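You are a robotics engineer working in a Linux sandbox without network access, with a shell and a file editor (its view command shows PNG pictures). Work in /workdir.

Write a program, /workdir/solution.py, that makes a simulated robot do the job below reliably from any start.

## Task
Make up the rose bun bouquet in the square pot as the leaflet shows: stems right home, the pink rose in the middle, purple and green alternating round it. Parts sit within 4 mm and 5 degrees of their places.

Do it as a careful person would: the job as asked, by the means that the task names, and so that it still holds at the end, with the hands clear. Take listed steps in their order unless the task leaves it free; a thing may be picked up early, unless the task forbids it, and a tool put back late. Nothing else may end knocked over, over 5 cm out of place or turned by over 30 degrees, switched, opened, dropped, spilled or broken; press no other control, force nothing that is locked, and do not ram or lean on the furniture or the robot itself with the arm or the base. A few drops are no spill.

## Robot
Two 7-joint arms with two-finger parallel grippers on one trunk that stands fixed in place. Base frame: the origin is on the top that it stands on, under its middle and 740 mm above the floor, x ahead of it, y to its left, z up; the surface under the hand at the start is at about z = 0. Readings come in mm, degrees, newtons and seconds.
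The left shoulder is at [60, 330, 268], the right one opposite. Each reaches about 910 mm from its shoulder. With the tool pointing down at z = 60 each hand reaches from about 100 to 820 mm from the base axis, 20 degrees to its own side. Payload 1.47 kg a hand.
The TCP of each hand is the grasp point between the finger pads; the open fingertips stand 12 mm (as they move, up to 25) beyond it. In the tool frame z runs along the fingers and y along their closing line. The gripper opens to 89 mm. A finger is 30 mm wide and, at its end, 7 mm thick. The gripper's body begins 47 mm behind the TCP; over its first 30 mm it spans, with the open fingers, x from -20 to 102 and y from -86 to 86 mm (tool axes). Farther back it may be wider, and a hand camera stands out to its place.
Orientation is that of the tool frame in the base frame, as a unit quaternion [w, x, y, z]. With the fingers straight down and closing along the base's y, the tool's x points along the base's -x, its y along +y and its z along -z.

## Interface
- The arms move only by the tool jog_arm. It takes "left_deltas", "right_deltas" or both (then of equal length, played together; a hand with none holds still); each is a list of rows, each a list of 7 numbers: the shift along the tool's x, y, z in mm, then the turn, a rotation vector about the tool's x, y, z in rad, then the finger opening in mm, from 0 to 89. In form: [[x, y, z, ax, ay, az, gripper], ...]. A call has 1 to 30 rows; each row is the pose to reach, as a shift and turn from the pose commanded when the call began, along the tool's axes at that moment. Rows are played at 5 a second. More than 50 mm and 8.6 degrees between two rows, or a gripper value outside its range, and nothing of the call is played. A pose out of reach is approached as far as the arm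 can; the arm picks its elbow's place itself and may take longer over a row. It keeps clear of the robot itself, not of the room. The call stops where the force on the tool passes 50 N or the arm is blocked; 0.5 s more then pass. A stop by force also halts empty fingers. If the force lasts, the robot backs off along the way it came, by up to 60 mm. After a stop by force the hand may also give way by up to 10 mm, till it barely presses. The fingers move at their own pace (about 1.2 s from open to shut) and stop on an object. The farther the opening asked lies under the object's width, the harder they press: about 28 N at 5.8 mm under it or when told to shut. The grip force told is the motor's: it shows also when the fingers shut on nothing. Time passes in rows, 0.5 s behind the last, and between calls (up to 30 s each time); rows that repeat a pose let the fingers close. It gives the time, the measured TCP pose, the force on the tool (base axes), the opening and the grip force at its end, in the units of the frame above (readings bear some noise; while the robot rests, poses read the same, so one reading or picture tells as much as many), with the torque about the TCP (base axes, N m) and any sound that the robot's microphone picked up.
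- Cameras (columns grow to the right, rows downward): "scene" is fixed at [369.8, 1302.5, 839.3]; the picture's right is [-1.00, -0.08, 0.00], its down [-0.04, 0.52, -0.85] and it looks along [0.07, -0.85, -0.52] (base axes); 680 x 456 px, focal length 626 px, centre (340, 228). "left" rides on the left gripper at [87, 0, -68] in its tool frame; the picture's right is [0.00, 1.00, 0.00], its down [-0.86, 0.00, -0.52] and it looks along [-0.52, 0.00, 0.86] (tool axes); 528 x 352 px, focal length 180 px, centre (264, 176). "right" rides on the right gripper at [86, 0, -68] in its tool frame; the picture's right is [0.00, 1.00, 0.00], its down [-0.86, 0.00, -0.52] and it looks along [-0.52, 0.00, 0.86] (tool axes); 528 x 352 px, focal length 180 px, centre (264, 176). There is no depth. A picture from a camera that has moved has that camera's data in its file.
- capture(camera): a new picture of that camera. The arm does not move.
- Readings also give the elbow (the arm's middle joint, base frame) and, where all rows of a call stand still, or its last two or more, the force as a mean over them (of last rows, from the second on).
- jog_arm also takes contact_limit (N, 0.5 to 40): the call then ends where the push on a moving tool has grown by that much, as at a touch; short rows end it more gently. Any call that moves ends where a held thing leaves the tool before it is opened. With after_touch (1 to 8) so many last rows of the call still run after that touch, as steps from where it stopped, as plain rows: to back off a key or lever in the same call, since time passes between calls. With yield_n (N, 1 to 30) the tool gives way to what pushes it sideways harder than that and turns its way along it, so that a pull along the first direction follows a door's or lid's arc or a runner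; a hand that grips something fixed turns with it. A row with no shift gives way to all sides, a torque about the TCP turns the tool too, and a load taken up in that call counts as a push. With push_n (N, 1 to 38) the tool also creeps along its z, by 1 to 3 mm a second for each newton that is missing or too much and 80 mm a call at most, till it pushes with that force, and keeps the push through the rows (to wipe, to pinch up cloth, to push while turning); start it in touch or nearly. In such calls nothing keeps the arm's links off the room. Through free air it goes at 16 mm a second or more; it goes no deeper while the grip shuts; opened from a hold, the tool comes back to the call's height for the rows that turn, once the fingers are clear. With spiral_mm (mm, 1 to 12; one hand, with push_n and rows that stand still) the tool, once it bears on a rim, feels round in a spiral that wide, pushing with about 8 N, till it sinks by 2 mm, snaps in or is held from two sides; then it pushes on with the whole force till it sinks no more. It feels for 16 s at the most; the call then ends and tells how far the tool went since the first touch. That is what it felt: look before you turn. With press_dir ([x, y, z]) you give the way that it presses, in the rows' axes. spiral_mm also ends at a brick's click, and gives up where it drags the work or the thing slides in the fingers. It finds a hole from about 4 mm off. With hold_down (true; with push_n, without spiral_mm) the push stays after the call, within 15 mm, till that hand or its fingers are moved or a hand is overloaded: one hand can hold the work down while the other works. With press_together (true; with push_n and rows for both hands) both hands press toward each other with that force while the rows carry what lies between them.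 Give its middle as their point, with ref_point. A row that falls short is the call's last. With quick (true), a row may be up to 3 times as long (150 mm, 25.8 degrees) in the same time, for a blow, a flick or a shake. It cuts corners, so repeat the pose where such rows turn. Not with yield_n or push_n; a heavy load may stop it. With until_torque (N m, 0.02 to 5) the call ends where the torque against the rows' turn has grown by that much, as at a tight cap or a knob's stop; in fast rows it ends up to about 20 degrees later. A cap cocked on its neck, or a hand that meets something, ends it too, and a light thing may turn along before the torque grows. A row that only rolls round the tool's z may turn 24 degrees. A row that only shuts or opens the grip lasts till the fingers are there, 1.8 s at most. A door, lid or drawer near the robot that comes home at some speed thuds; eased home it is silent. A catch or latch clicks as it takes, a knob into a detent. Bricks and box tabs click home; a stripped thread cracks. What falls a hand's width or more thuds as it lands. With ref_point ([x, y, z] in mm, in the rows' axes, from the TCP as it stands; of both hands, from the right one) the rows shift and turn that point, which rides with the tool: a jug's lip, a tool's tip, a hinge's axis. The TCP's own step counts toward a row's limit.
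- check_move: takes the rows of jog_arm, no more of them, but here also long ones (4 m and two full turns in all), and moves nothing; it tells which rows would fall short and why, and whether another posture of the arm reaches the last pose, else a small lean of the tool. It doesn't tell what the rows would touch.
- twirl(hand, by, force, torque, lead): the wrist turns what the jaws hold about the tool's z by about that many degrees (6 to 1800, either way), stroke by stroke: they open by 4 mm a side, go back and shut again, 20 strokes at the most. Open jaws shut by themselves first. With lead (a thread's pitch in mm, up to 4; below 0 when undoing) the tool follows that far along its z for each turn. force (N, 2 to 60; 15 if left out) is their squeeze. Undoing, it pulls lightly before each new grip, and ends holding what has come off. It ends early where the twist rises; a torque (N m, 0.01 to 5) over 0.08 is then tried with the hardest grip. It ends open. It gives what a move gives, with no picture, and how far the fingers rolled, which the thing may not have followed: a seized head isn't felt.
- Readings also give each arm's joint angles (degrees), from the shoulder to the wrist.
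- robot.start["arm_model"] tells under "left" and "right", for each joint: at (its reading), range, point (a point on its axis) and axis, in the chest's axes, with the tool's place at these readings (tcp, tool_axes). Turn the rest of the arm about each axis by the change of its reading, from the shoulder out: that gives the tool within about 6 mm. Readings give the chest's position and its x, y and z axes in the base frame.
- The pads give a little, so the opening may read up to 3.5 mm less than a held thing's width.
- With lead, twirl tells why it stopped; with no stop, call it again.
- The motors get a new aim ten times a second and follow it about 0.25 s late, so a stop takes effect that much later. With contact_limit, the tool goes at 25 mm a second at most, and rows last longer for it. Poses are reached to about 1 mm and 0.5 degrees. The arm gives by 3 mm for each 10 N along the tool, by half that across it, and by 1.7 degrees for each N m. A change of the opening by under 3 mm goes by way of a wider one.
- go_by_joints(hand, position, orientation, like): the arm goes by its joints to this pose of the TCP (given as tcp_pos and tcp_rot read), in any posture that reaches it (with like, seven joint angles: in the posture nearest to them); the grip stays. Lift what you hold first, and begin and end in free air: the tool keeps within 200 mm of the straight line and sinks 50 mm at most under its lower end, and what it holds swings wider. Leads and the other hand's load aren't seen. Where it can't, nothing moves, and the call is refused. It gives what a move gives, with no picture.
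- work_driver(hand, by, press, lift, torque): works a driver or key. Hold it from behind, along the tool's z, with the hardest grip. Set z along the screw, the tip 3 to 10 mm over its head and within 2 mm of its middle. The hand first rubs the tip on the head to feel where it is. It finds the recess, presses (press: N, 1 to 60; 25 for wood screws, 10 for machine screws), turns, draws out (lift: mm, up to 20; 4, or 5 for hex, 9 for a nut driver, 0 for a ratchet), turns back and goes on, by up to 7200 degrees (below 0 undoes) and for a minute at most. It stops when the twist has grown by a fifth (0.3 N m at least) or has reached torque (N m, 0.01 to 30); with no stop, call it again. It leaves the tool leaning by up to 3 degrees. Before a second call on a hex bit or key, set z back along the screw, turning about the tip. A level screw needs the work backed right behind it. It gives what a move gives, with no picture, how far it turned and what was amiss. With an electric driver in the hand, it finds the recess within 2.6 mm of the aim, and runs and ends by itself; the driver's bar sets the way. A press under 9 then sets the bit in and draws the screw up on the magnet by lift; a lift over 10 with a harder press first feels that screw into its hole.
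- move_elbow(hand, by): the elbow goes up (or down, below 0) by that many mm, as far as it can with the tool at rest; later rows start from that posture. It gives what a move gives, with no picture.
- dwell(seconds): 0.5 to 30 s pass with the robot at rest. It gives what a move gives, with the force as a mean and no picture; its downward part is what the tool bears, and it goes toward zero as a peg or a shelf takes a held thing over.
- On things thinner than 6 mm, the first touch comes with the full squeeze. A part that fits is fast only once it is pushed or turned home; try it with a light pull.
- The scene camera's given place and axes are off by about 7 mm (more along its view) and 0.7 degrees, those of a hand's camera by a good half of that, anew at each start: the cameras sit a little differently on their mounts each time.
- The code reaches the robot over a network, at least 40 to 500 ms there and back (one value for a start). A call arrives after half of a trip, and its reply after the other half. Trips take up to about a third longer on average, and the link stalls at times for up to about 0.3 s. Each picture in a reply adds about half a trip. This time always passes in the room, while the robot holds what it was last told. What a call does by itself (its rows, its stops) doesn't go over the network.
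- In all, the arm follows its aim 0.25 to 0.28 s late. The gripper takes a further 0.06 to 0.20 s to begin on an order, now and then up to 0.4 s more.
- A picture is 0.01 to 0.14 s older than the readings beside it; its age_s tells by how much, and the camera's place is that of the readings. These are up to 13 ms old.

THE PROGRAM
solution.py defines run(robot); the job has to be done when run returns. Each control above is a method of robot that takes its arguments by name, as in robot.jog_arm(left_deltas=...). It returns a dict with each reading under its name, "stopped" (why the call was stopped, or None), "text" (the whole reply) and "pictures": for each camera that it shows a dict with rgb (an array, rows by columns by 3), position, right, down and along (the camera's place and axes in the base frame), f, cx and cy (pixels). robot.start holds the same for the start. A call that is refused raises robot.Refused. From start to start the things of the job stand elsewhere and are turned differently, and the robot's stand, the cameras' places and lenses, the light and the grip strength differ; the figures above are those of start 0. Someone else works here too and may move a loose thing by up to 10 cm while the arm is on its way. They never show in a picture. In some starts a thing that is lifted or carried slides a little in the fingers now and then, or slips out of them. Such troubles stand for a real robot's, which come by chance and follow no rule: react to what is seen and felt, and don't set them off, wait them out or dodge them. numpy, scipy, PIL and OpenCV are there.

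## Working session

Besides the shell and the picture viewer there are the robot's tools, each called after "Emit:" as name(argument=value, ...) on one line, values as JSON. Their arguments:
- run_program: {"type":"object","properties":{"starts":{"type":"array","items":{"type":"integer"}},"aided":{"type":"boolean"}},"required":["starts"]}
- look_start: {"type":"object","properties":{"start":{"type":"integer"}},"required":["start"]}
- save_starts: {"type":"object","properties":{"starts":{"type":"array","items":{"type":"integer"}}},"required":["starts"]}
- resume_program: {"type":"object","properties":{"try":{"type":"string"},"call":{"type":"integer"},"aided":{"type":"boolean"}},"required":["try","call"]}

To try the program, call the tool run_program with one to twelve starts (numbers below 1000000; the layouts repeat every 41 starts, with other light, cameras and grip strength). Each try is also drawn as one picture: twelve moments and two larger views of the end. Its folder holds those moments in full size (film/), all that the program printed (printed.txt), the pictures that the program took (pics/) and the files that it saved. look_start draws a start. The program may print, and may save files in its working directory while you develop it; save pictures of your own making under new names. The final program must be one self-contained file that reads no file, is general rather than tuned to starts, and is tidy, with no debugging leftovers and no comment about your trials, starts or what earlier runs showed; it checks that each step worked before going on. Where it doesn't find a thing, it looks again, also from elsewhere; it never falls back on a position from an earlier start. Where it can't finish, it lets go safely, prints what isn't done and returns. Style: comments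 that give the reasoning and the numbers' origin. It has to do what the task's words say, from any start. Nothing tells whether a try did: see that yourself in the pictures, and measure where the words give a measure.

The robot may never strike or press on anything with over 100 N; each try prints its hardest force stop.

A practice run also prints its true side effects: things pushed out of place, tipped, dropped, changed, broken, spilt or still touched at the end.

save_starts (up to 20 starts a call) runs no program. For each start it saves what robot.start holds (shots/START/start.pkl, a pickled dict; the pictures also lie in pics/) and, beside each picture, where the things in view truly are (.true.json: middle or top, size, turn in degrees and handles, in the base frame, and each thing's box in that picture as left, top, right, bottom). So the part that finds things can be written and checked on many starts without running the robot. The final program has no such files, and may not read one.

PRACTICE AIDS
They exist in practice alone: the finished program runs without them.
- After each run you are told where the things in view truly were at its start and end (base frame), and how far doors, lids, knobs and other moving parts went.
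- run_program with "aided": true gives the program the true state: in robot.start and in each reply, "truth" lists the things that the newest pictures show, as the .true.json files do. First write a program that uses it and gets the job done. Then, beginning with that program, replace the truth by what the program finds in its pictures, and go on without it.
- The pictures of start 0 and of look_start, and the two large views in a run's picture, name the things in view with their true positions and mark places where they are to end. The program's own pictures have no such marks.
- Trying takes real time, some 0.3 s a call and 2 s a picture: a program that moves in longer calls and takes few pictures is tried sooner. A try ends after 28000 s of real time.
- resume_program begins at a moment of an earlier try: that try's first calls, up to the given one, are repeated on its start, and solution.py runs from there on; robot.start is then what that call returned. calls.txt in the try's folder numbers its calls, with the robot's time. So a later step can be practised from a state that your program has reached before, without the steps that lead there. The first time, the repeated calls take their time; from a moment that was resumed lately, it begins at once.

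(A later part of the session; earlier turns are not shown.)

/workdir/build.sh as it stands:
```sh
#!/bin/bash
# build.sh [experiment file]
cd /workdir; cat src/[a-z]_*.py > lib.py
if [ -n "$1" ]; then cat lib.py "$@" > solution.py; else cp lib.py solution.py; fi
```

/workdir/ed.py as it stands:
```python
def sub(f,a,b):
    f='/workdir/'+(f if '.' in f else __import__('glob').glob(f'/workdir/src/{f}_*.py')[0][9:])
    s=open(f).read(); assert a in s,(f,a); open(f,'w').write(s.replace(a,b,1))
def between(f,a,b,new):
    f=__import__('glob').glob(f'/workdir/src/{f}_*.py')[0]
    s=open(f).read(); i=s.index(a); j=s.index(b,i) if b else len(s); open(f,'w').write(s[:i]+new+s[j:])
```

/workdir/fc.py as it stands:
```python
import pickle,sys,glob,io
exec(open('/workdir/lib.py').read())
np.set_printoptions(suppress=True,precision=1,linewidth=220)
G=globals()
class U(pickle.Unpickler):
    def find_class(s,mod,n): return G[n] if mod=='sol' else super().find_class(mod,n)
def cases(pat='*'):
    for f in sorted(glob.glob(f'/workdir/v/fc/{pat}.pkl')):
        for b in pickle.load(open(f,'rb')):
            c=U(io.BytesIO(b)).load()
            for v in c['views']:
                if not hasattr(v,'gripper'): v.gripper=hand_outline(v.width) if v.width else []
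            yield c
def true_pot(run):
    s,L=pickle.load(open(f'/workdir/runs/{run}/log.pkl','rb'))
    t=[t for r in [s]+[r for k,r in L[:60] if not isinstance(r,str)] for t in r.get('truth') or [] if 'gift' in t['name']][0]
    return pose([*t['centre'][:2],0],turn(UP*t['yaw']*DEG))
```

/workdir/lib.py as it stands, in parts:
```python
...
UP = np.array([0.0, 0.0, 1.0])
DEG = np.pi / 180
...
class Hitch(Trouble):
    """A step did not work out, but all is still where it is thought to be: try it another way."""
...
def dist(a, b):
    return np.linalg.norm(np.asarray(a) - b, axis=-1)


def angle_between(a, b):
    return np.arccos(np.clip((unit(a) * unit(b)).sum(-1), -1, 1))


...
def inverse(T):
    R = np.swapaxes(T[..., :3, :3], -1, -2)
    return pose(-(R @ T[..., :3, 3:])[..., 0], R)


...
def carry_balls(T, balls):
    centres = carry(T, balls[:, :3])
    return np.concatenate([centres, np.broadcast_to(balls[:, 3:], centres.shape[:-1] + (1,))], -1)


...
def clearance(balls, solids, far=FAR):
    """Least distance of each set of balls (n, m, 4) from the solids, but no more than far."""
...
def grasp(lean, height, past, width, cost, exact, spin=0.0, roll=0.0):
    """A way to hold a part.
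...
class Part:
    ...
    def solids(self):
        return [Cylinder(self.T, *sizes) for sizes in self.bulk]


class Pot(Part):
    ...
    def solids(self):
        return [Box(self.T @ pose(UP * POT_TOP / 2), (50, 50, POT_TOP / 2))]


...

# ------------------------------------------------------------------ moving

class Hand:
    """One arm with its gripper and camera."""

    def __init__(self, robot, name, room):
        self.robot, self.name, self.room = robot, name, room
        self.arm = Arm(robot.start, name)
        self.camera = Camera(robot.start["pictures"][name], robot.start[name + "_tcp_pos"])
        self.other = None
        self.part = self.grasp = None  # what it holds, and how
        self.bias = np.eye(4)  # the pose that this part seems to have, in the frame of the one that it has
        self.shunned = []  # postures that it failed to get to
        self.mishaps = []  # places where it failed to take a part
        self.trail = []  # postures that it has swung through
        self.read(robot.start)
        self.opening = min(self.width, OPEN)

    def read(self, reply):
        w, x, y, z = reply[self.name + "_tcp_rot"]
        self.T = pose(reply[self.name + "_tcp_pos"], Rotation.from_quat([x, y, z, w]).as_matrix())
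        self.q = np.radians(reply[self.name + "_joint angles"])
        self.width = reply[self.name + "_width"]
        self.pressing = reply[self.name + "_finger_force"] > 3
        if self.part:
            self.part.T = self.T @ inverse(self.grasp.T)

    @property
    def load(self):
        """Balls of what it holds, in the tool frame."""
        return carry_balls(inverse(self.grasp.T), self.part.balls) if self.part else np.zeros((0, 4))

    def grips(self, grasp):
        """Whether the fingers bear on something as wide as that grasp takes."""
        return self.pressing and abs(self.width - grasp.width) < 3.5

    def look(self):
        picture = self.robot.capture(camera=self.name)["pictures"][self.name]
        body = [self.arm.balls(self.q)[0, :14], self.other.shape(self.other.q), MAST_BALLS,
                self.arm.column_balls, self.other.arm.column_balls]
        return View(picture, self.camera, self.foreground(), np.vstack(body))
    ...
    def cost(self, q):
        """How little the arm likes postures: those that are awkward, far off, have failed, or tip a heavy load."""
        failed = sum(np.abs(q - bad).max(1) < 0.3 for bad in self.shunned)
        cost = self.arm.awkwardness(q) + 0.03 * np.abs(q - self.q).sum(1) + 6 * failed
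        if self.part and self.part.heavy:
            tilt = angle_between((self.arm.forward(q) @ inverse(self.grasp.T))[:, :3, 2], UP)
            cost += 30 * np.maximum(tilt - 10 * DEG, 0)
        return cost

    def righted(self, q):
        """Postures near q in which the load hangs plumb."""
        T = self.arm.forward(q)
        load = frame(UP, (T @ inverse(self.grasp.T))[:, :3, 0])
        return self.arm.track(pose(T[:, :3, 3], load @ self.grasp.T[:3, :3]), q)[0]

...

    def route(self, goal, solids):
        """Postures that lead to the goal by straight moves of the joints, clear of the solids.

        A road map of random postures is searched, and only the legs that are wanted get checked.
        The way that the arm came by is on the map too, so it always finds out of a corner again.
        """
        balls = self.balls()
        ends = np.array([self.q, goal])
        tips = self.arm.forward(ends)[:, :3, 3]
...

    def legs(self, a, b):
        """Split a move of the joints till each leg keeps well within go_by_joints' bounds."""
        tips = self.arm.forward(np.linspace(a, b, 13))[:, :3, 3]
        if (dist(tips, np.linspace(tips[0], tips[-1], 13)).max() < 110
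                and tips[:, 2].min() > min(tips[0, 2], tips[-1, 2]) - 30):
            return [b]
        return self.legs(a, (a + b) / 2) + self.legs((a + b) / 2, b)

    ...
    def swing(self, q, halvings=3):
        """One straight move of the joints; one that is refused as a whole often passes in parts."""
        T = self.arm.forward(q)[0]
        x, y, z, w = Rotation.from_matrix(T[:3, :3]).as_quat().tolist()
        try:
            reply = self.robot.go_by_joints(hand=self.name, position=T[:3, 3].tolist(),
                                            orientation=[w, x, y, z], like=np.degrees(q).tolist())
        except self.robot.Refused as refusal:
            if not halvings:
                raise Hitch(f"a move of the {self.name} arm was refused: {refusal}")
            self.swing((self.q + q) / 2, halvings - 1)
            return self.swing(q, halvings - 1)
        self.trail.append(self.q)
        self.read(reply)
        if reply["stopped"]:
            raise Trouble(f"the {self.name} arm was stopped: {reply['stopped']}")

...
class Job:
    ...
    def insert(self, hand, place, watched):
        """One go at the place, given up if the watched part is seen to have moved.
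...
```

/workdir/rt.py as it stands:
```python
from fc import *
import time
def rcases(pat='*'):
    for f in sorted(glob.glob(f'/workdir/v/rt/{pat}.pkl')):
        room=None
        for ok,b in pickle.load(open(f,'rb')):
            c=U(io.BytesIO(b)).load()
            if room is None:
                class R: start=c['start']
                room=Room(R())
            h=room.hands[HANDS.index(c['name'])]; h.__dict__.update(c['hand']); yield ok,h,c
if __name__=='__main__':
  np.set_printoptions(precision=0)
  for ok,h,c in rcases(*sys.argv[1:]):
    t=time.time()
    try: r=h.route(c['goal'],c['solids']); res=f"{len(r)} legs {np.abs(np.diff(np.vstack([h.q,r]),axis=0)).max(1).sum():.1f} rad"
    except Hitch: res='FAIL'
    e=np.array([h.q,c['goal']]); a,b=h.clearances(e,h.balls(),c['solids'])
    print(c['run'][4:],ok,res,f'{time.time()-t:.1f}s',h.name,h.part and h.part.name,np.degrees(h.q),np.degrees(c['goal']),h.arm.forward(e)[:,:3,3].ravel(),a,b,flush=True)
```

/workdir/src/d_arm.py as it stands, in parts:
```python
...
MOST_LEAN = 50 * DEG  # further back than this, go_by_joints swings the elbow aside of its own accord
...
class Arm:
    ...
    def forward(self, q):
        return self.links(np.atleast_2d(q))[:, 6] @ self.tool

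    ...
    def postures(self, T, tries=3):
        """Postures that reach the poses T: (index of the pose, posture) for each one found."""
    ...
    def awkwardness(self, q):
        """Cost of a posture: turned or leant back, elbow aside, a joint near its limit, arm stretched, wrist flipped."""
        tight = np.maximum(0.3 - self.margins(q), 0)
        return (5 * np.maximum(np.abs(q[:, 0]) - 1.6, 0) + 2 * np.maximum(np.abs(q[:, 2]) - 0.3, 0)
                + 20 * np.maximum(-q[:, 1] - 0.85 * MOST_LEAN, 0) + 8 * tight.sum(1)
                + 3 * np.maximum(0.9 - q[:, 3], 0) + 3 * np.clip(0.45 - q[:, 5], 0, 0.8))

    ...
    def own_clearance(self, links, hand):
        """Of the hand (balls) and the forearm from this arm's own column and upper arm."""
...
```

```bash
cd /workdir; cp -r src v/src_019; cat > /tmp/e.py <<'EOF'
import sys; sys.path.insert(0,'/workdir')
from ed import *
between('h','    def route(self, goal, solids):','    def legs(self, a, b):','''    def free_test(self, ends, solids):
        """A function that tells which postures may be passed through on the way between the two ends."""
        balls = self.balls()
        tips = self.arm.forward(ends)[:, :3, 3]
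        # What the arm seems to touch at either end is reckoned apart, or that would excuse other touches.
        body = np.concatenate([self.arm.balls(ends), carry_balls(self.arm.forward(ends), balls)], 1)
        touched = [solid for solid in solids if clearance(body, [solid]).min() < 3]
        groups = [[solid] for solid in touched] + [[solid for solid in solids if solid not in touched]]

        def room(q, T):
            links, hand = self.arm.balls(q), carry_balls(T, balls)
            return (np.array([clearance(hand, group, 26) for group in groups]),
                    np.array([clearance(links, group, 26) for group in groups] + [self.arm.own_clearance(links, hand)]))

        hand_room, link_room = (gaps[:, None] for gaps in room(ends, self.arm.forward(ends)))
        most_tilt = max(self.load_tilt(ends).max() + 5 * DEG, 22 * DEG)

        def free(q):
            # 25 mm round the hand and 10 round the links, but no more than the ends have while near them.
            T = self.arm.forward(q)
            hand, links = room(q, T)
            away = dist(T[:, None, :3, 3], tips) + 60 * np.abs(q[:, None] - ends).max(2)
            return ((hand > np.minimum((hand_room - 1.5 + 0.12 * away).min(2), 25)).all(0)
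                    & (links > np.minimum((link_room - 3 + 0.03 * away).min(2), 10)).all(0)
                    & (self.load_tilt(q) < most_tilt))

        return free

    def route(self, goal, solids):
        """Postures that lead to the goal by straight moves of the joints, clear of the solids."""
        ends = np.array([self.q, goal])
        free = self.free_test(ends, solids)

        def aims(count, spread):
            # Near the straight way at first. Leaning back lifts the hand and draws it in.
            q = ends[0] + rng.uniform(-0.2, 1.2, (count, 1)).clip(0, 1) * (ends[1] - ends[0])
            q += spread * rng.normal(size=q.shape) * [1, 0.8, 0.5, 0.8, 1, 1, 1]
            q[:, 1] = np.maximum(q[:, 1] - spread * rng.uniform(0, 1, count), -MOST_LEAN)
            q = self.righted(q) if self.part and self.part.heavy else q
            return np.clip(q, self.arm.low + 0.12, self.arm.high - 0.12)

        rng = self.room.rng
        way = ends if passable(*ends, free) else grow_trees(ends, aims, free)
        if way is None:
            raise Hitch(f"no free way for the {self.name} arm")
        # Cut the corners, from either end.
        for _ in range(2):
            kept = [way[0]]
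            while len(way) > 1:
                way = way[next((k for k in range(len(way) - 1, 1, -1) if passable(way[0], way[k], free)), 1):]
                kept.append(way[0])
            way = kept[::-1]
        return way[1:]

''')
sub('h','''# ------------------------------------------------------------------ moving
''','''# ------------------------------------------------------------------ moving

# About how far each joint carries the arm's outer parts in a radian, in units of 500 mm; ways are
# checked every 0.03 of these, which is less than the room that is kept round the hand.
SWEEP, CHECK_STEP = np.array([1.3, 1.3, 1, 1, 0.5, 0.5, 0.25]), 0.03


def passable(a, b, free):
    q = np.linspace(a, b, 3 + int(dist(a * SWEEP, b * SWEEP) / CHECK_STEP))[1:-1]
    return free(q[len(q) // 8::6]).all() and free(q).all()


def grow_trees(ends, aims, free, rounds=70, steps=12):
    """A chain of postures between the ends, or None.

    A tree grows from each end, toward random postures and toward the other tree, till they meet.
    """
    nodes, parents = [end[None] for end in ends], [[-1], [-1]]

    def branch(side, k):
        return [] if k < 0 else [nodes[side][k]] + branch(side, parents[side][k])

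    for count, side in product(range(rounds), (0, 1)):
        tree, other = cKDTree(nodes[side] * SWEEP), nodes[1 - side]
        # Of the other tree's newest nodes, those that are nearest.
        newest = np.arange(len(other))[-20:]
        joins = newest[np.argsort(tree.query(other[newest] * SWEEP)[0])[:4]]
        goals = np.vstack([other[joins], aims(16, min(0.3 + 0.03 * count, 1.2))])
        far, start = tree.query(goals * SWEEP)
        share = np.minimum(np.outer(CHECK_STEP / np.maximum(far, 1e-6), np.arange(1, steps + 1)), 1)
        q = nodes[side][start, None] + share[..., None] * (goals - nodes[side][start])[:, None]
        got = np.cumprod(free(q.reshape(-1, 7)).reshape(-1, steps), 1).sum(1)
        for k, join in enumerate(joins):
            if got[k] == steps and passable(q[k, -1], goals[k], free):
                way = branch(side, start[k])[::-1] + branch(1 - side, join)
                return way[::-1] if side else way
        grown = np.flatnonzero(got > 1)
        nodes[side] = np.vstack([nodes[side], q[grown, got[grown] - 1]])
        parents[side] += list(start[grown])
    return None

''')
sub('h','''        cost = self.arm.awkwardness(q) + 0.03 * np.abs(q - self.q).sum(1) + 6 * failed
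        if self.part and self.part.heavy:
            tilt = angle_between((self.arm.forward(q) @ inverse(self.grasp.T))[:, :3, 2], UP)
            cost += 30 * np.maximum(tilt - 10 * DEG, 0)
        return cost
''','''        return (self.arm.awkwardness(q) + 0.03 * np.abs(q - self.q).sum(1) + 6 * failed
                + 30 * np.maximum(self.load_tilt(q) - 10 * DEG, 0))

    def load_tilt(self, q):
        """How far a heavy load is tipped in these postures."""
        if self.part and self.part.heavy:
            return angle_between((self.arm.forward(q) @ inverse(self.grasp.T))[:, :3, 2], UP)
        return np.zeros(len(q))
''')
sub('h','''        self.trail = []  # postures that it has swung through
''','')
sub('h','''        self.trail.append(self.q)
''','')
EOF
python3 /tmp/e.py; ./build.sh; timeout 550 python3 rt.py | cut -c1-190
```

```text
start18 False FAIL 2.3s left None [ -39.  -21.    4.  111.    2.   90. -134.] [ 98.  19.  12.  70.  -4.  91. -61.] [ 362.  529.  392. -100. -210.  364.] [40. 38.] [36. 22.]
start18 False FAIL 2.1s left None [-27.   5. -12.  89.   1.  87.  54.] [ 82. -40.  -7. 121.  -5.  99. -80.] [449. 641. 366. 150.  90. 406.] [40. 26.] [36. 18.]
start18 False 4 legs 2.2 rad 0.6s right None [84.  1. 20. 94. -0. 85. 34.] [ 73.  42. -17.  70.  20.  74. 131.] [-50. 140. 361. 329. 255. 158.] [19. 40.] [17. 40.]
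start18 True 3 legs 2.2 rad 0.2s left stem [-22. -15.  13. 154. -24.  83. -20.] [  43.    3.   10.  128.  -16.   39. -129.] [205. 460. 142. 384. -45. 161.] [40. 40.] [38. 40.]
start18 True 4 legs 3.9 rad 0.5s left None [ 42. -34.  -1. 170.  23.  73.  72.] [  81.  -12.  -15.  163. -153.  -44.   63.] [102. 180. 107.  -0. 188. 100.] [29. 22.] [21. 31.]
start18 True 3 legs 3.7 rad 0.8s left stem [  80.  -20.   -4.  164. -150.  -48.   73.] [  53.   29.  -13.   95.   28.   74. -114.] [-30. 190. 127. 395. -85. 130.] [18. 40.] [26. 40.]
start4 False 4 legs 2.2 rad 0.4s right None [100.  24.   4.  61.  -2.  95.  67.] [ -6. -20.   7. 110.   2.  90. 136.] [ -70.  234.  372.  428. -311.  389.] [19. 35.] [31. 19.]
start4 False 4 legs 2.6 rad 0.3s right None [100.  24.   4.  61.  -2.  95.  67.] [ 12. -20.  -0. 114.  -0.  86. -47.] [ -70.  234.  372.  424. -252.  369.] [19. 40.] [31. 16.]
start4 False 4 legs 2.8 rad 0.3s right None [100.  24.   4.  61.  -2.  95.  67.] [ 13.  -2.  12.  92.   0.  90. 124.] [ -70.  234.  372.  476. -134.  393.] [19. 40.] [31. 40.]
start4 False 3 legs 2.4 rad 0.3s right None [100.  24.   4.  61.  -2.  95.  67.] [-12. -20.  24. 109.   8.  89. 145.] [ -70.  234.  372.  422. -206.  383.] [19. 40.] [31. 40.]
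start4 False FAIL 7.7s left holder [-15.  27.  11.  75. -11.  97. -19.] [ 74. -37.  -9. 142. -11.  95. -17.] [574. 428. 256. 185. 158. 262.] [40. 40.] [40. 31.]
start4 True 3 legs 1.7 rad 0.3s right None [100.  24.   4.  61.  -2.  95.  67.] [ 32. -17.   4. 103.   1.  93.  88.] [ -70.  234.  372.  365. -105.  415.] [40. 40.] [31. 40.]
start9 False 3 legs 3.2 rad 0.9s left None [ -42.  -19.    8.  108.    3.   91. -134.] [ 96. -40.  33. 114.  21. 101. -63.] [ 382.  521.  397. -211.  184.  410.] [40. 27.] [36. 19.]
start9 False 3 legs 3.1 rad 0.6s left None [-32.  27. -18.  61.   8.  93.  96.] [122. -35.  11. 123.   6.  91. -54.] [ 489.  735.  356. -161.  134.  376.] [40. 40.] [36. 18.]
start9 False 6 legs 3.4 rad 0.7s right None [113. -21. -21. 105.  -7.  94.  24.] [129.  19.  14.  70.  -4.  92. -53.] [  90.   35.  417. -361.   34.  373.] [40. 40.] [19. 19.]
start9 True 2 legs 1.6 rad 0.4s left stem [-12. -27.  -5. 160.  14.  62. 132.] [ 37.  19.   2. 109.  -0.  53.  62.] [301. 350. 128. 478.  -7. 134.] [23. 40.] [36. 40.]
start9 True 5 legs 2.4 rad 0.2s left None [ 85. -31. -25. 161.  25.  78.  38.] [112. -32.  45. 157.  10.  75. 147.] [ 29. 129. 161. -95. 228. 123.] [40. 21.] [40. 37.]
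start9 False 8 legs 4.3 rad 1.8s right None [  67.   26.   -2.  111. -135.  -44.  161.] [ 84.  16.  17. 120.  -7.  44.   4.] [101. 127. 107. -27. 166. 100.] [36. 19.] [40. 17.]
start9 True 4 legs 3.4 rad 0.1s right None [  67.   26.   -2.  111. -135.  -44.  161.] [ 86.  -6.  -7. 136.  21.  44.   8.] [100. 126. 107. 104. 111. 173.] [33. 31.] [40. 40.]
start9 False 4 legs 2.1 rad 1.8s right None [ 78.  -6.   0. 136.  22.  44.   8.] [ 81.  20.  -6. 135. -88. -28.  41.] [104. 111. 174.   4. 151.  83.] [30. 29.] [40. 40.]
start9 True 3 legs 3.5 rad 0.4s right None [ 78.  -6.   0. 136.  22.  44.   8.] [  79.   18.   -7.  113. -148.  -44.  170.] [104. 111. 174.  81. 102. 134.] [30. 34.] [40. 29.]
start9 False 6 legs 6.1 rad 1.5s right None [  80.   18.   -9.  113. -147.  -44.  170.] [  27.   26.   65.  136.  -32.   17. -166.] [ 81. 102. 134. -14. 174. 100.] [34. 23.] [29. 40.]
start9 True 3 legs 2.7 rad 0.2s right None [  60.  -31.   17.  121.    9.   90. -158.] [ 93. -40.  34. 118.  21.  97. -61.] [  96.  -10.  371. -204. -160.  385.] [40. 40.] [36. 31.]
start9 False 6 legs 4.1 rad 0.6s right None [ 93. -40.  34. 118.  21.  97. -61.] [ 62. -13. -33. 106.  -7.  85.  71.] [-203. -160.  385.  446. -160.  365.] [40. 38.] [30. 36.]
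start9 False 3 legs 2.2 rad 0.3s right None [ 93. -40.  34. 118.  21.  97. -61.] [ 39. -14. -18. 102.  -4.  91.  27.] [-203. -160.  385.  446. -210.  399.] [40. 40.] [30. 36.]
start9 False 6 legs 4.4 rad 0.9s right None [ 93. -40.  34. 118.  21.  97. -61.] [ -2.  38.  54.  55. -30.  99. 106.] [-203. -160.  385.  596.  -60.  356.] [40. 40.] [30. 36.]
start9 False 4 legs 3.7 rad 0.6s right None [ 93. -40.  34. 118.  21.  97. -61.] [ 29. -46. -13. 125.  -9. 100.  91.] [-203. -160.  385.  296. -310.  395.] [40. 40.] [30. 36.]
start9 False 6 legs 6.0 rad 0.9s right None [ 93. -40.  34. 118.  21.  97. -61.] [ 91.  30.  26.  57. -13.  96. 153.] [-203. -160.  385. -104.  240.  364.] [40. 40.] [30. 29.]
start9 False 7 legs 4.3 rad 0.5s right None [ 93. -40.  34. 118.  21.  97. -61.] [  91.   10.    7.   81.   -1.   89. -131.] [-203. -160.  385.   -4.  190.  370.] [40. 27.] [30. 15.]
start9 True 3 legs 2.5 rad 0.2s right None [ 93. -40.  34. 118.  21.  97. -61.] [ 87. -27.  -2. 111.  -1.  96.  73.] [-203. -160.  385.   96.  -10.  419.] [40. 40.] [30. 21.]
start9 False 7 legs 3.4 rad 4.5s right stem [ 62.  20.  37. 123. -29.  20.  20.] [ 54.  -2.  12. 138. -30.  56. 103.] [-40. 238. 126. 289. -21. 130.] [29. 40.] [35. 40.]
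start9 False 7 legs 3.5 rad 3.9s right stem [ 62.  20.  37. 123. -29.  20.  20.] [ 30.  34.  14.  92. -38.  49.  85.] [-40. 238. 126. 588.  50. 130.] [14. 40.] [23. 40.]
start9 False FAIL 8.6s right stem [ 62.  20.  37. 123. -29.  20.  20.] [ 39. -24.   2. 157. -13.  70. 132.] [ -40.  238.  126.  252. -229.  130.] [28. 40.] [27. 40.]
start9 False 4 legs 2.6 rad 1.8s right stem [ 62.  20.  37. 123. -29.  20.  20.] [ 44.  33.  -3.  94. -29.  39.  47.] [-40. 238. 126. 588.  79. 130.] [29. 40.] [35. 40.]
start9 False 7 legs 3.2 rad 6.4s right stem [ 62.  20.  37. 123. -29.  20.  20.] [ 34.  52.  16.  59. -38.  82.  96.] [-40. 238. 126. 605.  37. 130.] [23. 40.] [25. 40.]
```

```bash
cd /workdir && wc -l src/*.py && cat build.sh && cat src/a_head.py src/b_solids.py src/c_parts.py
```

```text
   119 src/a_head.py
    99 src/b_solids.py
   186 src/c_parts.py
   154 src/d_arm.py
   303 src/e_view.py
   244 src/f_find.py
   213 src/g_stock.py
   285 src/h_hand.py
   208 src/j_room.py
   150 src/k_plan.py
   345 src/m_job.py
  2306 total
#!/bin/bash
# build.sh [experiment file]
cd /workdir; cat src/[a-z]_*.py > lib.py
if [ -n "$1" ]; then cat lib.py "$@" > solution.py; else cp lib.py solution.py; fi
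"""Make up the rose bun bouquet: holder into the pot, four stems, four roses, the pink rose.

Lengths are in mm, angles in radians, places in the base frame unless a comment says otherwise.
"""
from collections import namedtuple
from contextlib import suppress
from itertools import islice, product

import cv2
import numpy as np
from scipy import ndimage
from scipy.optimize import least_squares
from scipy.sparse.csgraph import connected_components, dijkstra
from scipy.spatial import cKDTree
from scipy.spatial.transform import Rotation

HANDS = ("left", "right")
UP = np.array([0.0, 0.0, 1.0])
DEG = np.pi / 180


class Trouble(Exception):
    """A step did not work out, and things may no longer be where they were: look round anew."""


class Hitch(Trouble):
    """A step did not work out, but all is still where it is thought to be: try it another way."""


# ------------------------------------------------------------------ geometry

def unit(v):
    v = np.asarray(v, float)
    return v / np.maximum(np.linalg.norm(v, axis=-1, keepdims=True), 1e-9)


def dist(a, b):
    return np.linalg.norm(np.asarray(a) - b, axis=-1)


def angle_between(a, b):
    return np.arccos(np.clip((unit(a) * unit(b)).sum(-1), -1, 1))


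def heading(angle):
    angle = np.asarray(angle, float)
    return np.stack([np.cos(angle), np.sin(angle), 0 * angle], -1)


def turn(vector):
    """Rotation matrix (or a stack of them) from a rotation vector."""
    return Rotation.from_rotvec(vector).as_matrix()


def turn_of(R):
    return Rotation.from_matrix(R).as_rotvec()


def frame(z, x_hint=None):
    """Axes with the given z, and x as near to the hint as may be."""
    z = unit(z)
    if x_hint is None:
        x_hint = np.where(np.abs(z[..., 2:]) > 0.9, [1.0, 0, 0], UP)
    x = unit(x_hint - z * (z * x_hint).sum(-1, keepdims=True))
    z = np.broadcast_to(z, x.shape)
    return np.stack([x, np.cross(z, x), z], -1)


def pose(p=(0, 0, 0), R=np.eye(3)):
    """4 x 4 pose (or a stack of them)."""
    p, R = np.asarray(p, float), np.asarray(R, float)
    T = np.zeros(np.broadcast_shapes(p.shape[:-1], R.shape[:-2]) + (4, 4))
    T[..., :3, :3], T[..., :3, 3], T[..., 3, 3] = R, p, 1
    return T


def inverse(T):
    R = np.swapaxes(T[..., :3, :3], -1, -2)
    return pose(-(R @ T[..., :3, 3:])[..., 0], R)


def carry(T, points):
    """Points given in the frame T, in the frame that T is given in."""
    points = np.asarray(points, float)
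    if points.ndim == 1:
        return T[..., :3, :3] @ points + T[..., :3, 3]
    return points @ np.swapaxes(T[..., :3, :3], -1, -2) + T[..., None, :3, 3]


def shifted(T, by):
    return pose(T[..., :3, 3] + by, T[..., :3, :3])


def ring(radius, z, n=48):
    return heading(np.arange(n) * 2 * np.pi / n) * radius + z * UP


def lathe(*profile):
    """Points on a convex body of revolution, from (z, radius) pairs."""
    return np.vstack([ring(r, z, 48 if r > 6 else 16) for z, r in profile])


def square(half_x, half_y, z, corner=0.0):
    """Points round a rectangle with rounded corners."""
    arc = heading(np.linspace(0, np.pi / 2, 5))[:, :2] * corner + [half_x - corner, half_y - corner]
    xy = np.vstack([arc * s for s in ((1, 1), (-1, 1), (-1, -1), (1, -1))])
    return np.c_[xy, np.full(len(xy), z)]


def chain(a, b, n, radius):
    """n balls (x, y, z, radius) from a to b."""
    return np.c_[np.linspace(a, b, n), np.full(n, radius)]


def carry_balls(T, balls):
    centres = carry(T, balls[:, :3])
    return np.concatenate([centres, np.broadcast_to(balls[:, 3:], centres.shape[:-1] + (1,))], -1)


# ------------------------------------------------------------------ obstacles
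# The robot and what it holds are sets of balls; an obstacle tells its distance from points.

FAR = 40.0  # clearances beyond this are all as good as each other


class Box:
    def __init__(self, T, half):
        self.T, self.half = T, np.asarray(half, float)
        reach = np.abs(T[:3, :3]) @ self.half
        self.low, self.high = T[:3, 3] - reach, T[:3, 3] + reach

    def excess(self, local):
        return np.abs(local) - self.half

    def distance(self, points):
        d = self.excess((points - self.T[:3, 3]) @ self.T[:3, :3])
        return np.linalg.norm(np.maximum(d, 0), axis=1) + np.minimum(d.max(1), 0)

    def hides(self, points, eye):
        """Which of the points lie behind the box, seen from the eye."""
        a, b = carry(inverse(self.T), eye), carry(inverse(self.T), points)
        crossings = (np.array([[-self.half], [self.half]]) - a) / (b - a + 1e-9)
        return crossings.min(0).max(1) < np.minimum(crossings.max(0).min(1), 1)


class Cylinder(Box):
    """Round the z axis of T, from z0 to z1."""

    def __init__(self, T, z0, z1, radius):
        super().__init__(T @ pose(UP * (z0 + z1) / 2), (radius, radius, (z1 - z0) / 2))

    def excess(self, local):
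        return np.c_[np.hypot(local[:, 0], local[:, 1]), np.abs(local[:, 2])] - self.half[1:]


class Convex:
    """What lies behind all the planes (normal, offset); one plane makes a half space."""

    def __init__(self, normals, offsets, corners=None):
        self.normals, self.offsets = np.array(normals, float), np.array(offsets, float)
        self.low = np.full(3, -1e5) if corners is None else corners.min(0)
        self.high = np.full(3, 1e5) if corners is None else corners.max(0)

    def distance(self, points):
        return (points @ self.normals.T - self.offsets).max(1)


class Balls:
    def __init__(self, balls):
        self.centres, self.radii = balls[:, :3], balls[:, 3]
        self.low = (self.centres - balls[:, 3:]).min(0)
        self.high = (self.centres + balls[:, 3:]).max(0)
        self.tree = cKDTree(self.centres) if np.ptp(self.radii) == 0 else None

    def distance(self, points):
        if self.tree is not None:
            return self.tree.query(points)[0] - self.radii[0]
        squares = ((points ** 2).sum(1)[:, None] - 2 * points @ self.centres.T
                   + (self.centres ** 2).sum(1))
        return (np.sqrt(np.maximum(squares, 0)) - self.radii).min(1)


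class Blanket(Convex):
    """Everything under a height, but for a well round each arm's foot."""

    def __init__(self, height, feet):
        super().__init__([UP], [height])
        self.feet = feet

    def distance(self, points):
        well = 240 - dist(points[:, None, :2], self.feet[:, :2]).min(1)
        return np.maximum(super().distance(points), np.minimum(well, points[:, 2] - 170))


def rod(a, b, radius):
    a = np.array(a, float)
    return Cylinder(pose(a, frame(b - a)), 0, dist(a, b), radius)


def clearance(balls, solids, far=FAR):
    """Least distance of each set of balls (n, m, 4) from the solids, but no more than far."""
    least = np.full(balls.shape[:2], float(far))
    if balls.size:
        centres, radii = balls[..., :3], balls[..., 3]
        low = (centres - balls[..., 3:]).min(0) - far
        high = (centres + balls[..., 3:]).max(0) + far
        for solid in solids:
            near = np.flatnonzero(((low < solid.high) & (high > solid.low)).all(1))
            if len(near):
                d = solid.distance(centres[:, near].reshape(-1, 3)).reshape(len(balls), -1)
                least[:, near] = np.minimum(least[:, near], d - radii[:, near])
    return least.min(1, initial=far)


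def gaps_at(points, solids, far=FAR):
    return clearance(np.c_[points, np.zeros(len(points))][:, None], solids, far)


# ------------------------------------------------------------------ the parts
# Sizes are measured by fitting outlines to calibrated pictures. Each part's frame has its origin
# in the middle of its lower end and z along its axis.

QUARTERS = pose(R=turn(np.outer(np.radians([0, 90, 180, 270]), UP)))
POT_TOP, POT_FLOOR = 87.0, 46.0
RACK_HALF, BOARD_HALF, LEAFLET_HALF = (160, 35, 20), (115, 85, 4), (210, 96.5, 132.5)
RACK_PITCH, LEAFLET_LEAN = 83.5, 27 * DEG
STEM_LENGTH, HOLDER_TOP, CUP_DEPTH = 115.0, 162.5, 13.0

# The sockets' mouths: they lean out toward the corners of the holder's plate.
SOCKET_TILT, SOCKET_DEPTH = 22.5 * DEG, 31.0
SOCKETS = (QUARTERS @ pose(R=turn(45 * DEG * UP)) @ pose([31.1, 0, 43.8], turn([0, SOCKET_TILT, 0])))
STEM_SEATS = SOCKETS @ pose(-SOCKET_DEPTH * UP)
IN_CUP, ON_TOP = pose((STEM_LENGTH - CUP_DEPTH) * UP), pose((HOLDER_TOP - CUP_DEPTH) * UP)
IN_POT = pose(POT_FLOOR * UP)

# A leaf's middle line and half width, as (radius, half width, z); one grows toward each side.
LEAF = np.array([(12, 1, 10), (21.5, 6, 47.8), (29.2, 10.7, 65.6), (41.7, 16.6, 85),
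                 (53.1, 16.9, 92.8), (65.9, 10.9, 95.2), (76.5, 2, 92.2)])


def cup_shape(rim):
    return lathe((rim, 26.3), (rim - 13.3, 25), (rim - 22.7, 7))


def cup_bulk(rim):
    """Cylinders (z0, z1, radius) round a cup; the fingers measure it as 54.6 mm across."""
    return [(rim - 14, rim, 27.3), (rim - 19, rim, 20), (rim - 27, rim, 10)]


def cup_balls(rim):
    return np.vstack([np.c_[ring(21, rim - 6.5, 16), np.full(16, 7)], [(0, 0, rim - 12, 14)]])


def spins(step):
    return pose(R=turn(np.outer(np.radians(np.arange(0, 360, step)), UP)))


def finger_tip(width):
    """How far the tips stand beyond the TCP: the fingers swing on links 55 mm long."""
    return np.sqrt(55 ** 2 - (width / 2 - 9) ** 2) - 30.0


# T: the tool's pose in the part's frame; exact: whether the camera then sees the part's lower end
# and what it goes into, as is needed to fit it. The other grasps only serve to lay a part out anew.
Grasp = namedtuple("Grasp", "T width cost exact")


def grasp(lean, height, past, width, cost, exact, spin=0.0, roll=0.0):
    """A way to hold a part.

    The tool leans from the part's axis by so many degrees (above 0: with its camera toward the
    part's lower end), aims at the axis at that height, and its fingertips reach so far past it.
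    It is turned round the part's axis by spin, and round its own by roll.
    """
    R = turn(spin * DEG * UP) @ turn([0, lean * DEG, 0]) @ np.diag([1.0, -1, -1]) @ turn(roll * DEG * UP)
    return Grasp(pose(height * UP + (past - finger_tip(width)) * R[:, 2], R), width, cost, exact)


class Part:
    """A loose thing. shape: convex pieces as cameras see it; bulk and balls: as arms avoid it.

    symmetry: the turns that leave it the same; depth: how far it goes into what takes it up;
    entry: how long its straight way there is; squeeze: how far under its width the fingers are sent;
    push: the force (N) that takes it home; spare: from how far over its place it will drop home;
    rests: the poses in which it can be laid down.
    """
    roughness = 0.0  # mm by which the real outline strays from the shape's
    heavy = False  # whether its weight swings it round in the fingers when they tilt by some 30 degrees
    symmetry = spins(10)
    squeeze = 20.0  # the full grip
    push, spare = 6.0, 0.0
    rests = [pose()]

    def __init__(self, T, colour=None):
        self.T, self.colour = T, colour or self.colour
        self.seat = None  # once it is fitted, its pose in the holder's frame
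        self.checked = False  # whether it has been seen to sit there
        self.share = 1.0  # how much of its outline was seen when it was found

    def moved_to(self, T):
        return type(self)(T, self.colour)

    @property
    def centre(self):
        return carry(self.T, self.middle * UP)

    @property
    def tilt(self):
        return angle_between(self.T[:3, 2], UP)

    def pieces(self):
        return [carry(self.T, piece) for piece in self.shape]

    def solids(self):
        return [Cylinder(self.T, *sizes) for sizes in self.bulk]


class Pot(Part):
    name, colour, middle = "pot", "white", 50.0
    shape = [np.vstack([square(44.2, 44.2, 0, 7.5), square(50.1, 50.1, 86, 7.5)])]
    balls = np.array([(0, 0, 44, 44.0)])
    marks = np.vstack([ring(60, POT_TOP, 8), ring(50, 0, 4)])

    def solids(self):
        return [Box(self.T @ pose(UP * POT_TOP / 2), (50, 50, POT_TOP / 2))]


class Stem(Part):
    name, colour, middle = "stem", "stem", 100.0
    shape = [cup_shape(STEM_LENGTH), lathe((92.3, 7), (83.7, 3.35)),
             lathe((0, 2), (3, 3.35), (90, 3.35))]
    bulk = cup_bulk(STEM_LENGTH) + [(0, 90, 3.3)]
    balls = np.vstack([cup_balls(STEM_LENGTH), chain(3 * UP, 87 * UP, 13, 3.3)])
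    marks = np.vstack([ring(24, STEM_LENGTH, 5), np.outer([10, 40, 70], UP)])
    depth, entry, push = SOCKET_DEPTH, 110.0, 12.0
    # Loose, it lies on its tip and on the rim of its cup.
    rests = [pose([-57, 0, 2.8], turn([0, 77.7 * DEG, 0]))]
    # Across the cup where possible; by the rod when the cup is hemmed in or lies face down; and where
    # both lie against something, by the top of the cup, between its rim and its back.
    grasps = ([grasp(lean, 108.5, 11, 53, abs(lean - 30) / 40, True) for lean in (0, 15, 25, 35, 45, 58)]
              + [grasp(lean, 108.5, 11, 53, 0.5, False) for lean in (78, 100, -60, -78, -100, -120)]
              + [grasp(lean, height, past, 7, cost, False) for lean in (62, 78, 98, -62, -78, -98)
                 for height, past, cost in ((55, 7, 1.5), (66, 4, 2), (30, 4, 2.5)) if height < 60 or abs(lean) > 70]
              + [grasp(lean, 50, 5, 7, 2, False) for lean in (-115, -135, -150)]
              + [grasp(78, 102.4, -17, 15.5, 2.5, False, roll=roll) for roll in (90, -90)])


class Holder(Part):
    name, colour, middle = "holder", "stem", 95.0
    leaves = [carry(T, np.vstack([LEAF[i:i + 2], LEAF[i:i + 2] * [1, -1, 1]]))
              for T in QUARTERS for i in range(len(LEAF) - 1)]
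    shape = [cup_shape(HOLDER_TOP), lathe((12, 4.2), (142, 4.2)),
             np.vstack([square(41.8, 41.8, 2.2, 6), square(41.8, 41.8, 11.7, 6)])] + leaves
    bulk = cup_bulk(HOLDER_TOP) + [(0, 140, 4.2), (0, 47, 39)]
    leaf_points = np.vstack([carry(T, p * [1, side, 1]) for T in QUARTERS for side in (-0.85, 0, 0.85)
                             for p in (LEAF[1:], (LEAF[1:] + LEAF[:-1]) / 2)])
    leaf_balls = np.c_[leaf_points, np.full(len(leaf_points), 4)]
    balls = np.vstack([cup_balls(HOLDER_TOP), chain(25 * UP, 135 * UP, 8, 6), leaf_balls[::3]]
                      + [carry_balls(T, chain((36, -36, 6), (36, 24, 6), 6, 6)) for T in QUARTERS])
    marks = np.vstack([ring(24, HOLDER_TOP, 4), ring(66, 96, 4)])
    symmetry, depth, entry, heavy = QUARTERS, POT_TOP - POT_FLOOR, 80.0, True
    # The cup has twelve flats, one toward each leaf.
    grasps = [grasp(lean, HOLDER_TOP - 6.5, 11, 53, abs(lean) / 10, abs(lean) < 45, spin)
              for lean in (0, 20, -20, 40, 65) for spin in (0, 30, 60)]

    def solids(self):
        return super().solids() + [Box(self.T @ pose(6 * UP), (42, 42, 6)),
                                   Balls(carry_balls(self.T, self.leaf_balls))]


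class Rose(Part):
    middle, roughness = 19.0, 1.5
    shape = [lathe((0, 18.4), (6, 19.8), (17, 20.9), (26, 19.7), (37, 12.8), (41.3, 7.5))]
    bulk = [(0, 30, 23.5), (0, 41, 16)]
    balls = np.vstack([np.c_[ring(13, 8, 8), np.full(8, 8)], [(0, 0, 22, 22)]])
    marks = np.vstack([ring(18, 20, 5), 40 * UP])
    depth, entry = CUP_DEPTH, 70.0
    # Where the hand cannot stand it quite upright, it is let go on the edge of its base and rights itself.
    rests = [pose(), pose(5.7 * UP, turn([0, 18 * DEG, 0]))]
    # Fallen over, it lies on its side or on its upper petals, or stands on its head.
    tumbles = np.vstack([spins(15) @ pose(R=turn([0, tilt * DEG, 0])) for tilt in (75, 115)]
                        + [pose(R=turn([0, np.pi, 0]))[None]])
    squeeze = 4.5  # 11 to 18 N: enough for a bun, and gentle on it
    # It is widest 25 mm up and is lost if it slides down that far, so the fingertips reach as low as
    # the rim of its cup lets them. If it slides up instead, they meet that rim first.
    spare = 8.0
    grasps = ([grasp(lean, 13.5 + abs(lean) / 6.5, 0, 46.8, abs(lean) / 12, True) for lean in (0, 14, -14, 26, -26)]
              + [grasp(lean, 24, 8, 46.8, 3, False) for lean in (42, -42, 58, -58, -72, -130)])

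    @property
    def name(self):
        return self.colour + " rose"


def leaflet_solid(T, margin):
    """An A3 card that leans back on its foot; it faces the frame's -y."""
    half_x, half_y, top = np.multiply(LEAFLET_HALF, (1, 1, 2))
    face = np.array([0, -np.cos(LEAFLET_LEAN), np.sin(LEAFLET_LEAN)])
    normals = np.array([face, (1, 0, 0), (-1, 0, 0), (0, 1, 0), (0, -1, 0), UP]) @ T[:3, :3].T
    offsets = np.array([-half_y * face[1], half_x + 12, half_x + 12, half_y, half_y, top]) + margin
    box = Box(T @ pose(UP * top / 2), np.add(LEAFLET_HALF, margin + 12))
    return Convex(normals, offsets + normals @ T[:3, 3], np.array([box.low, box.high]))
```

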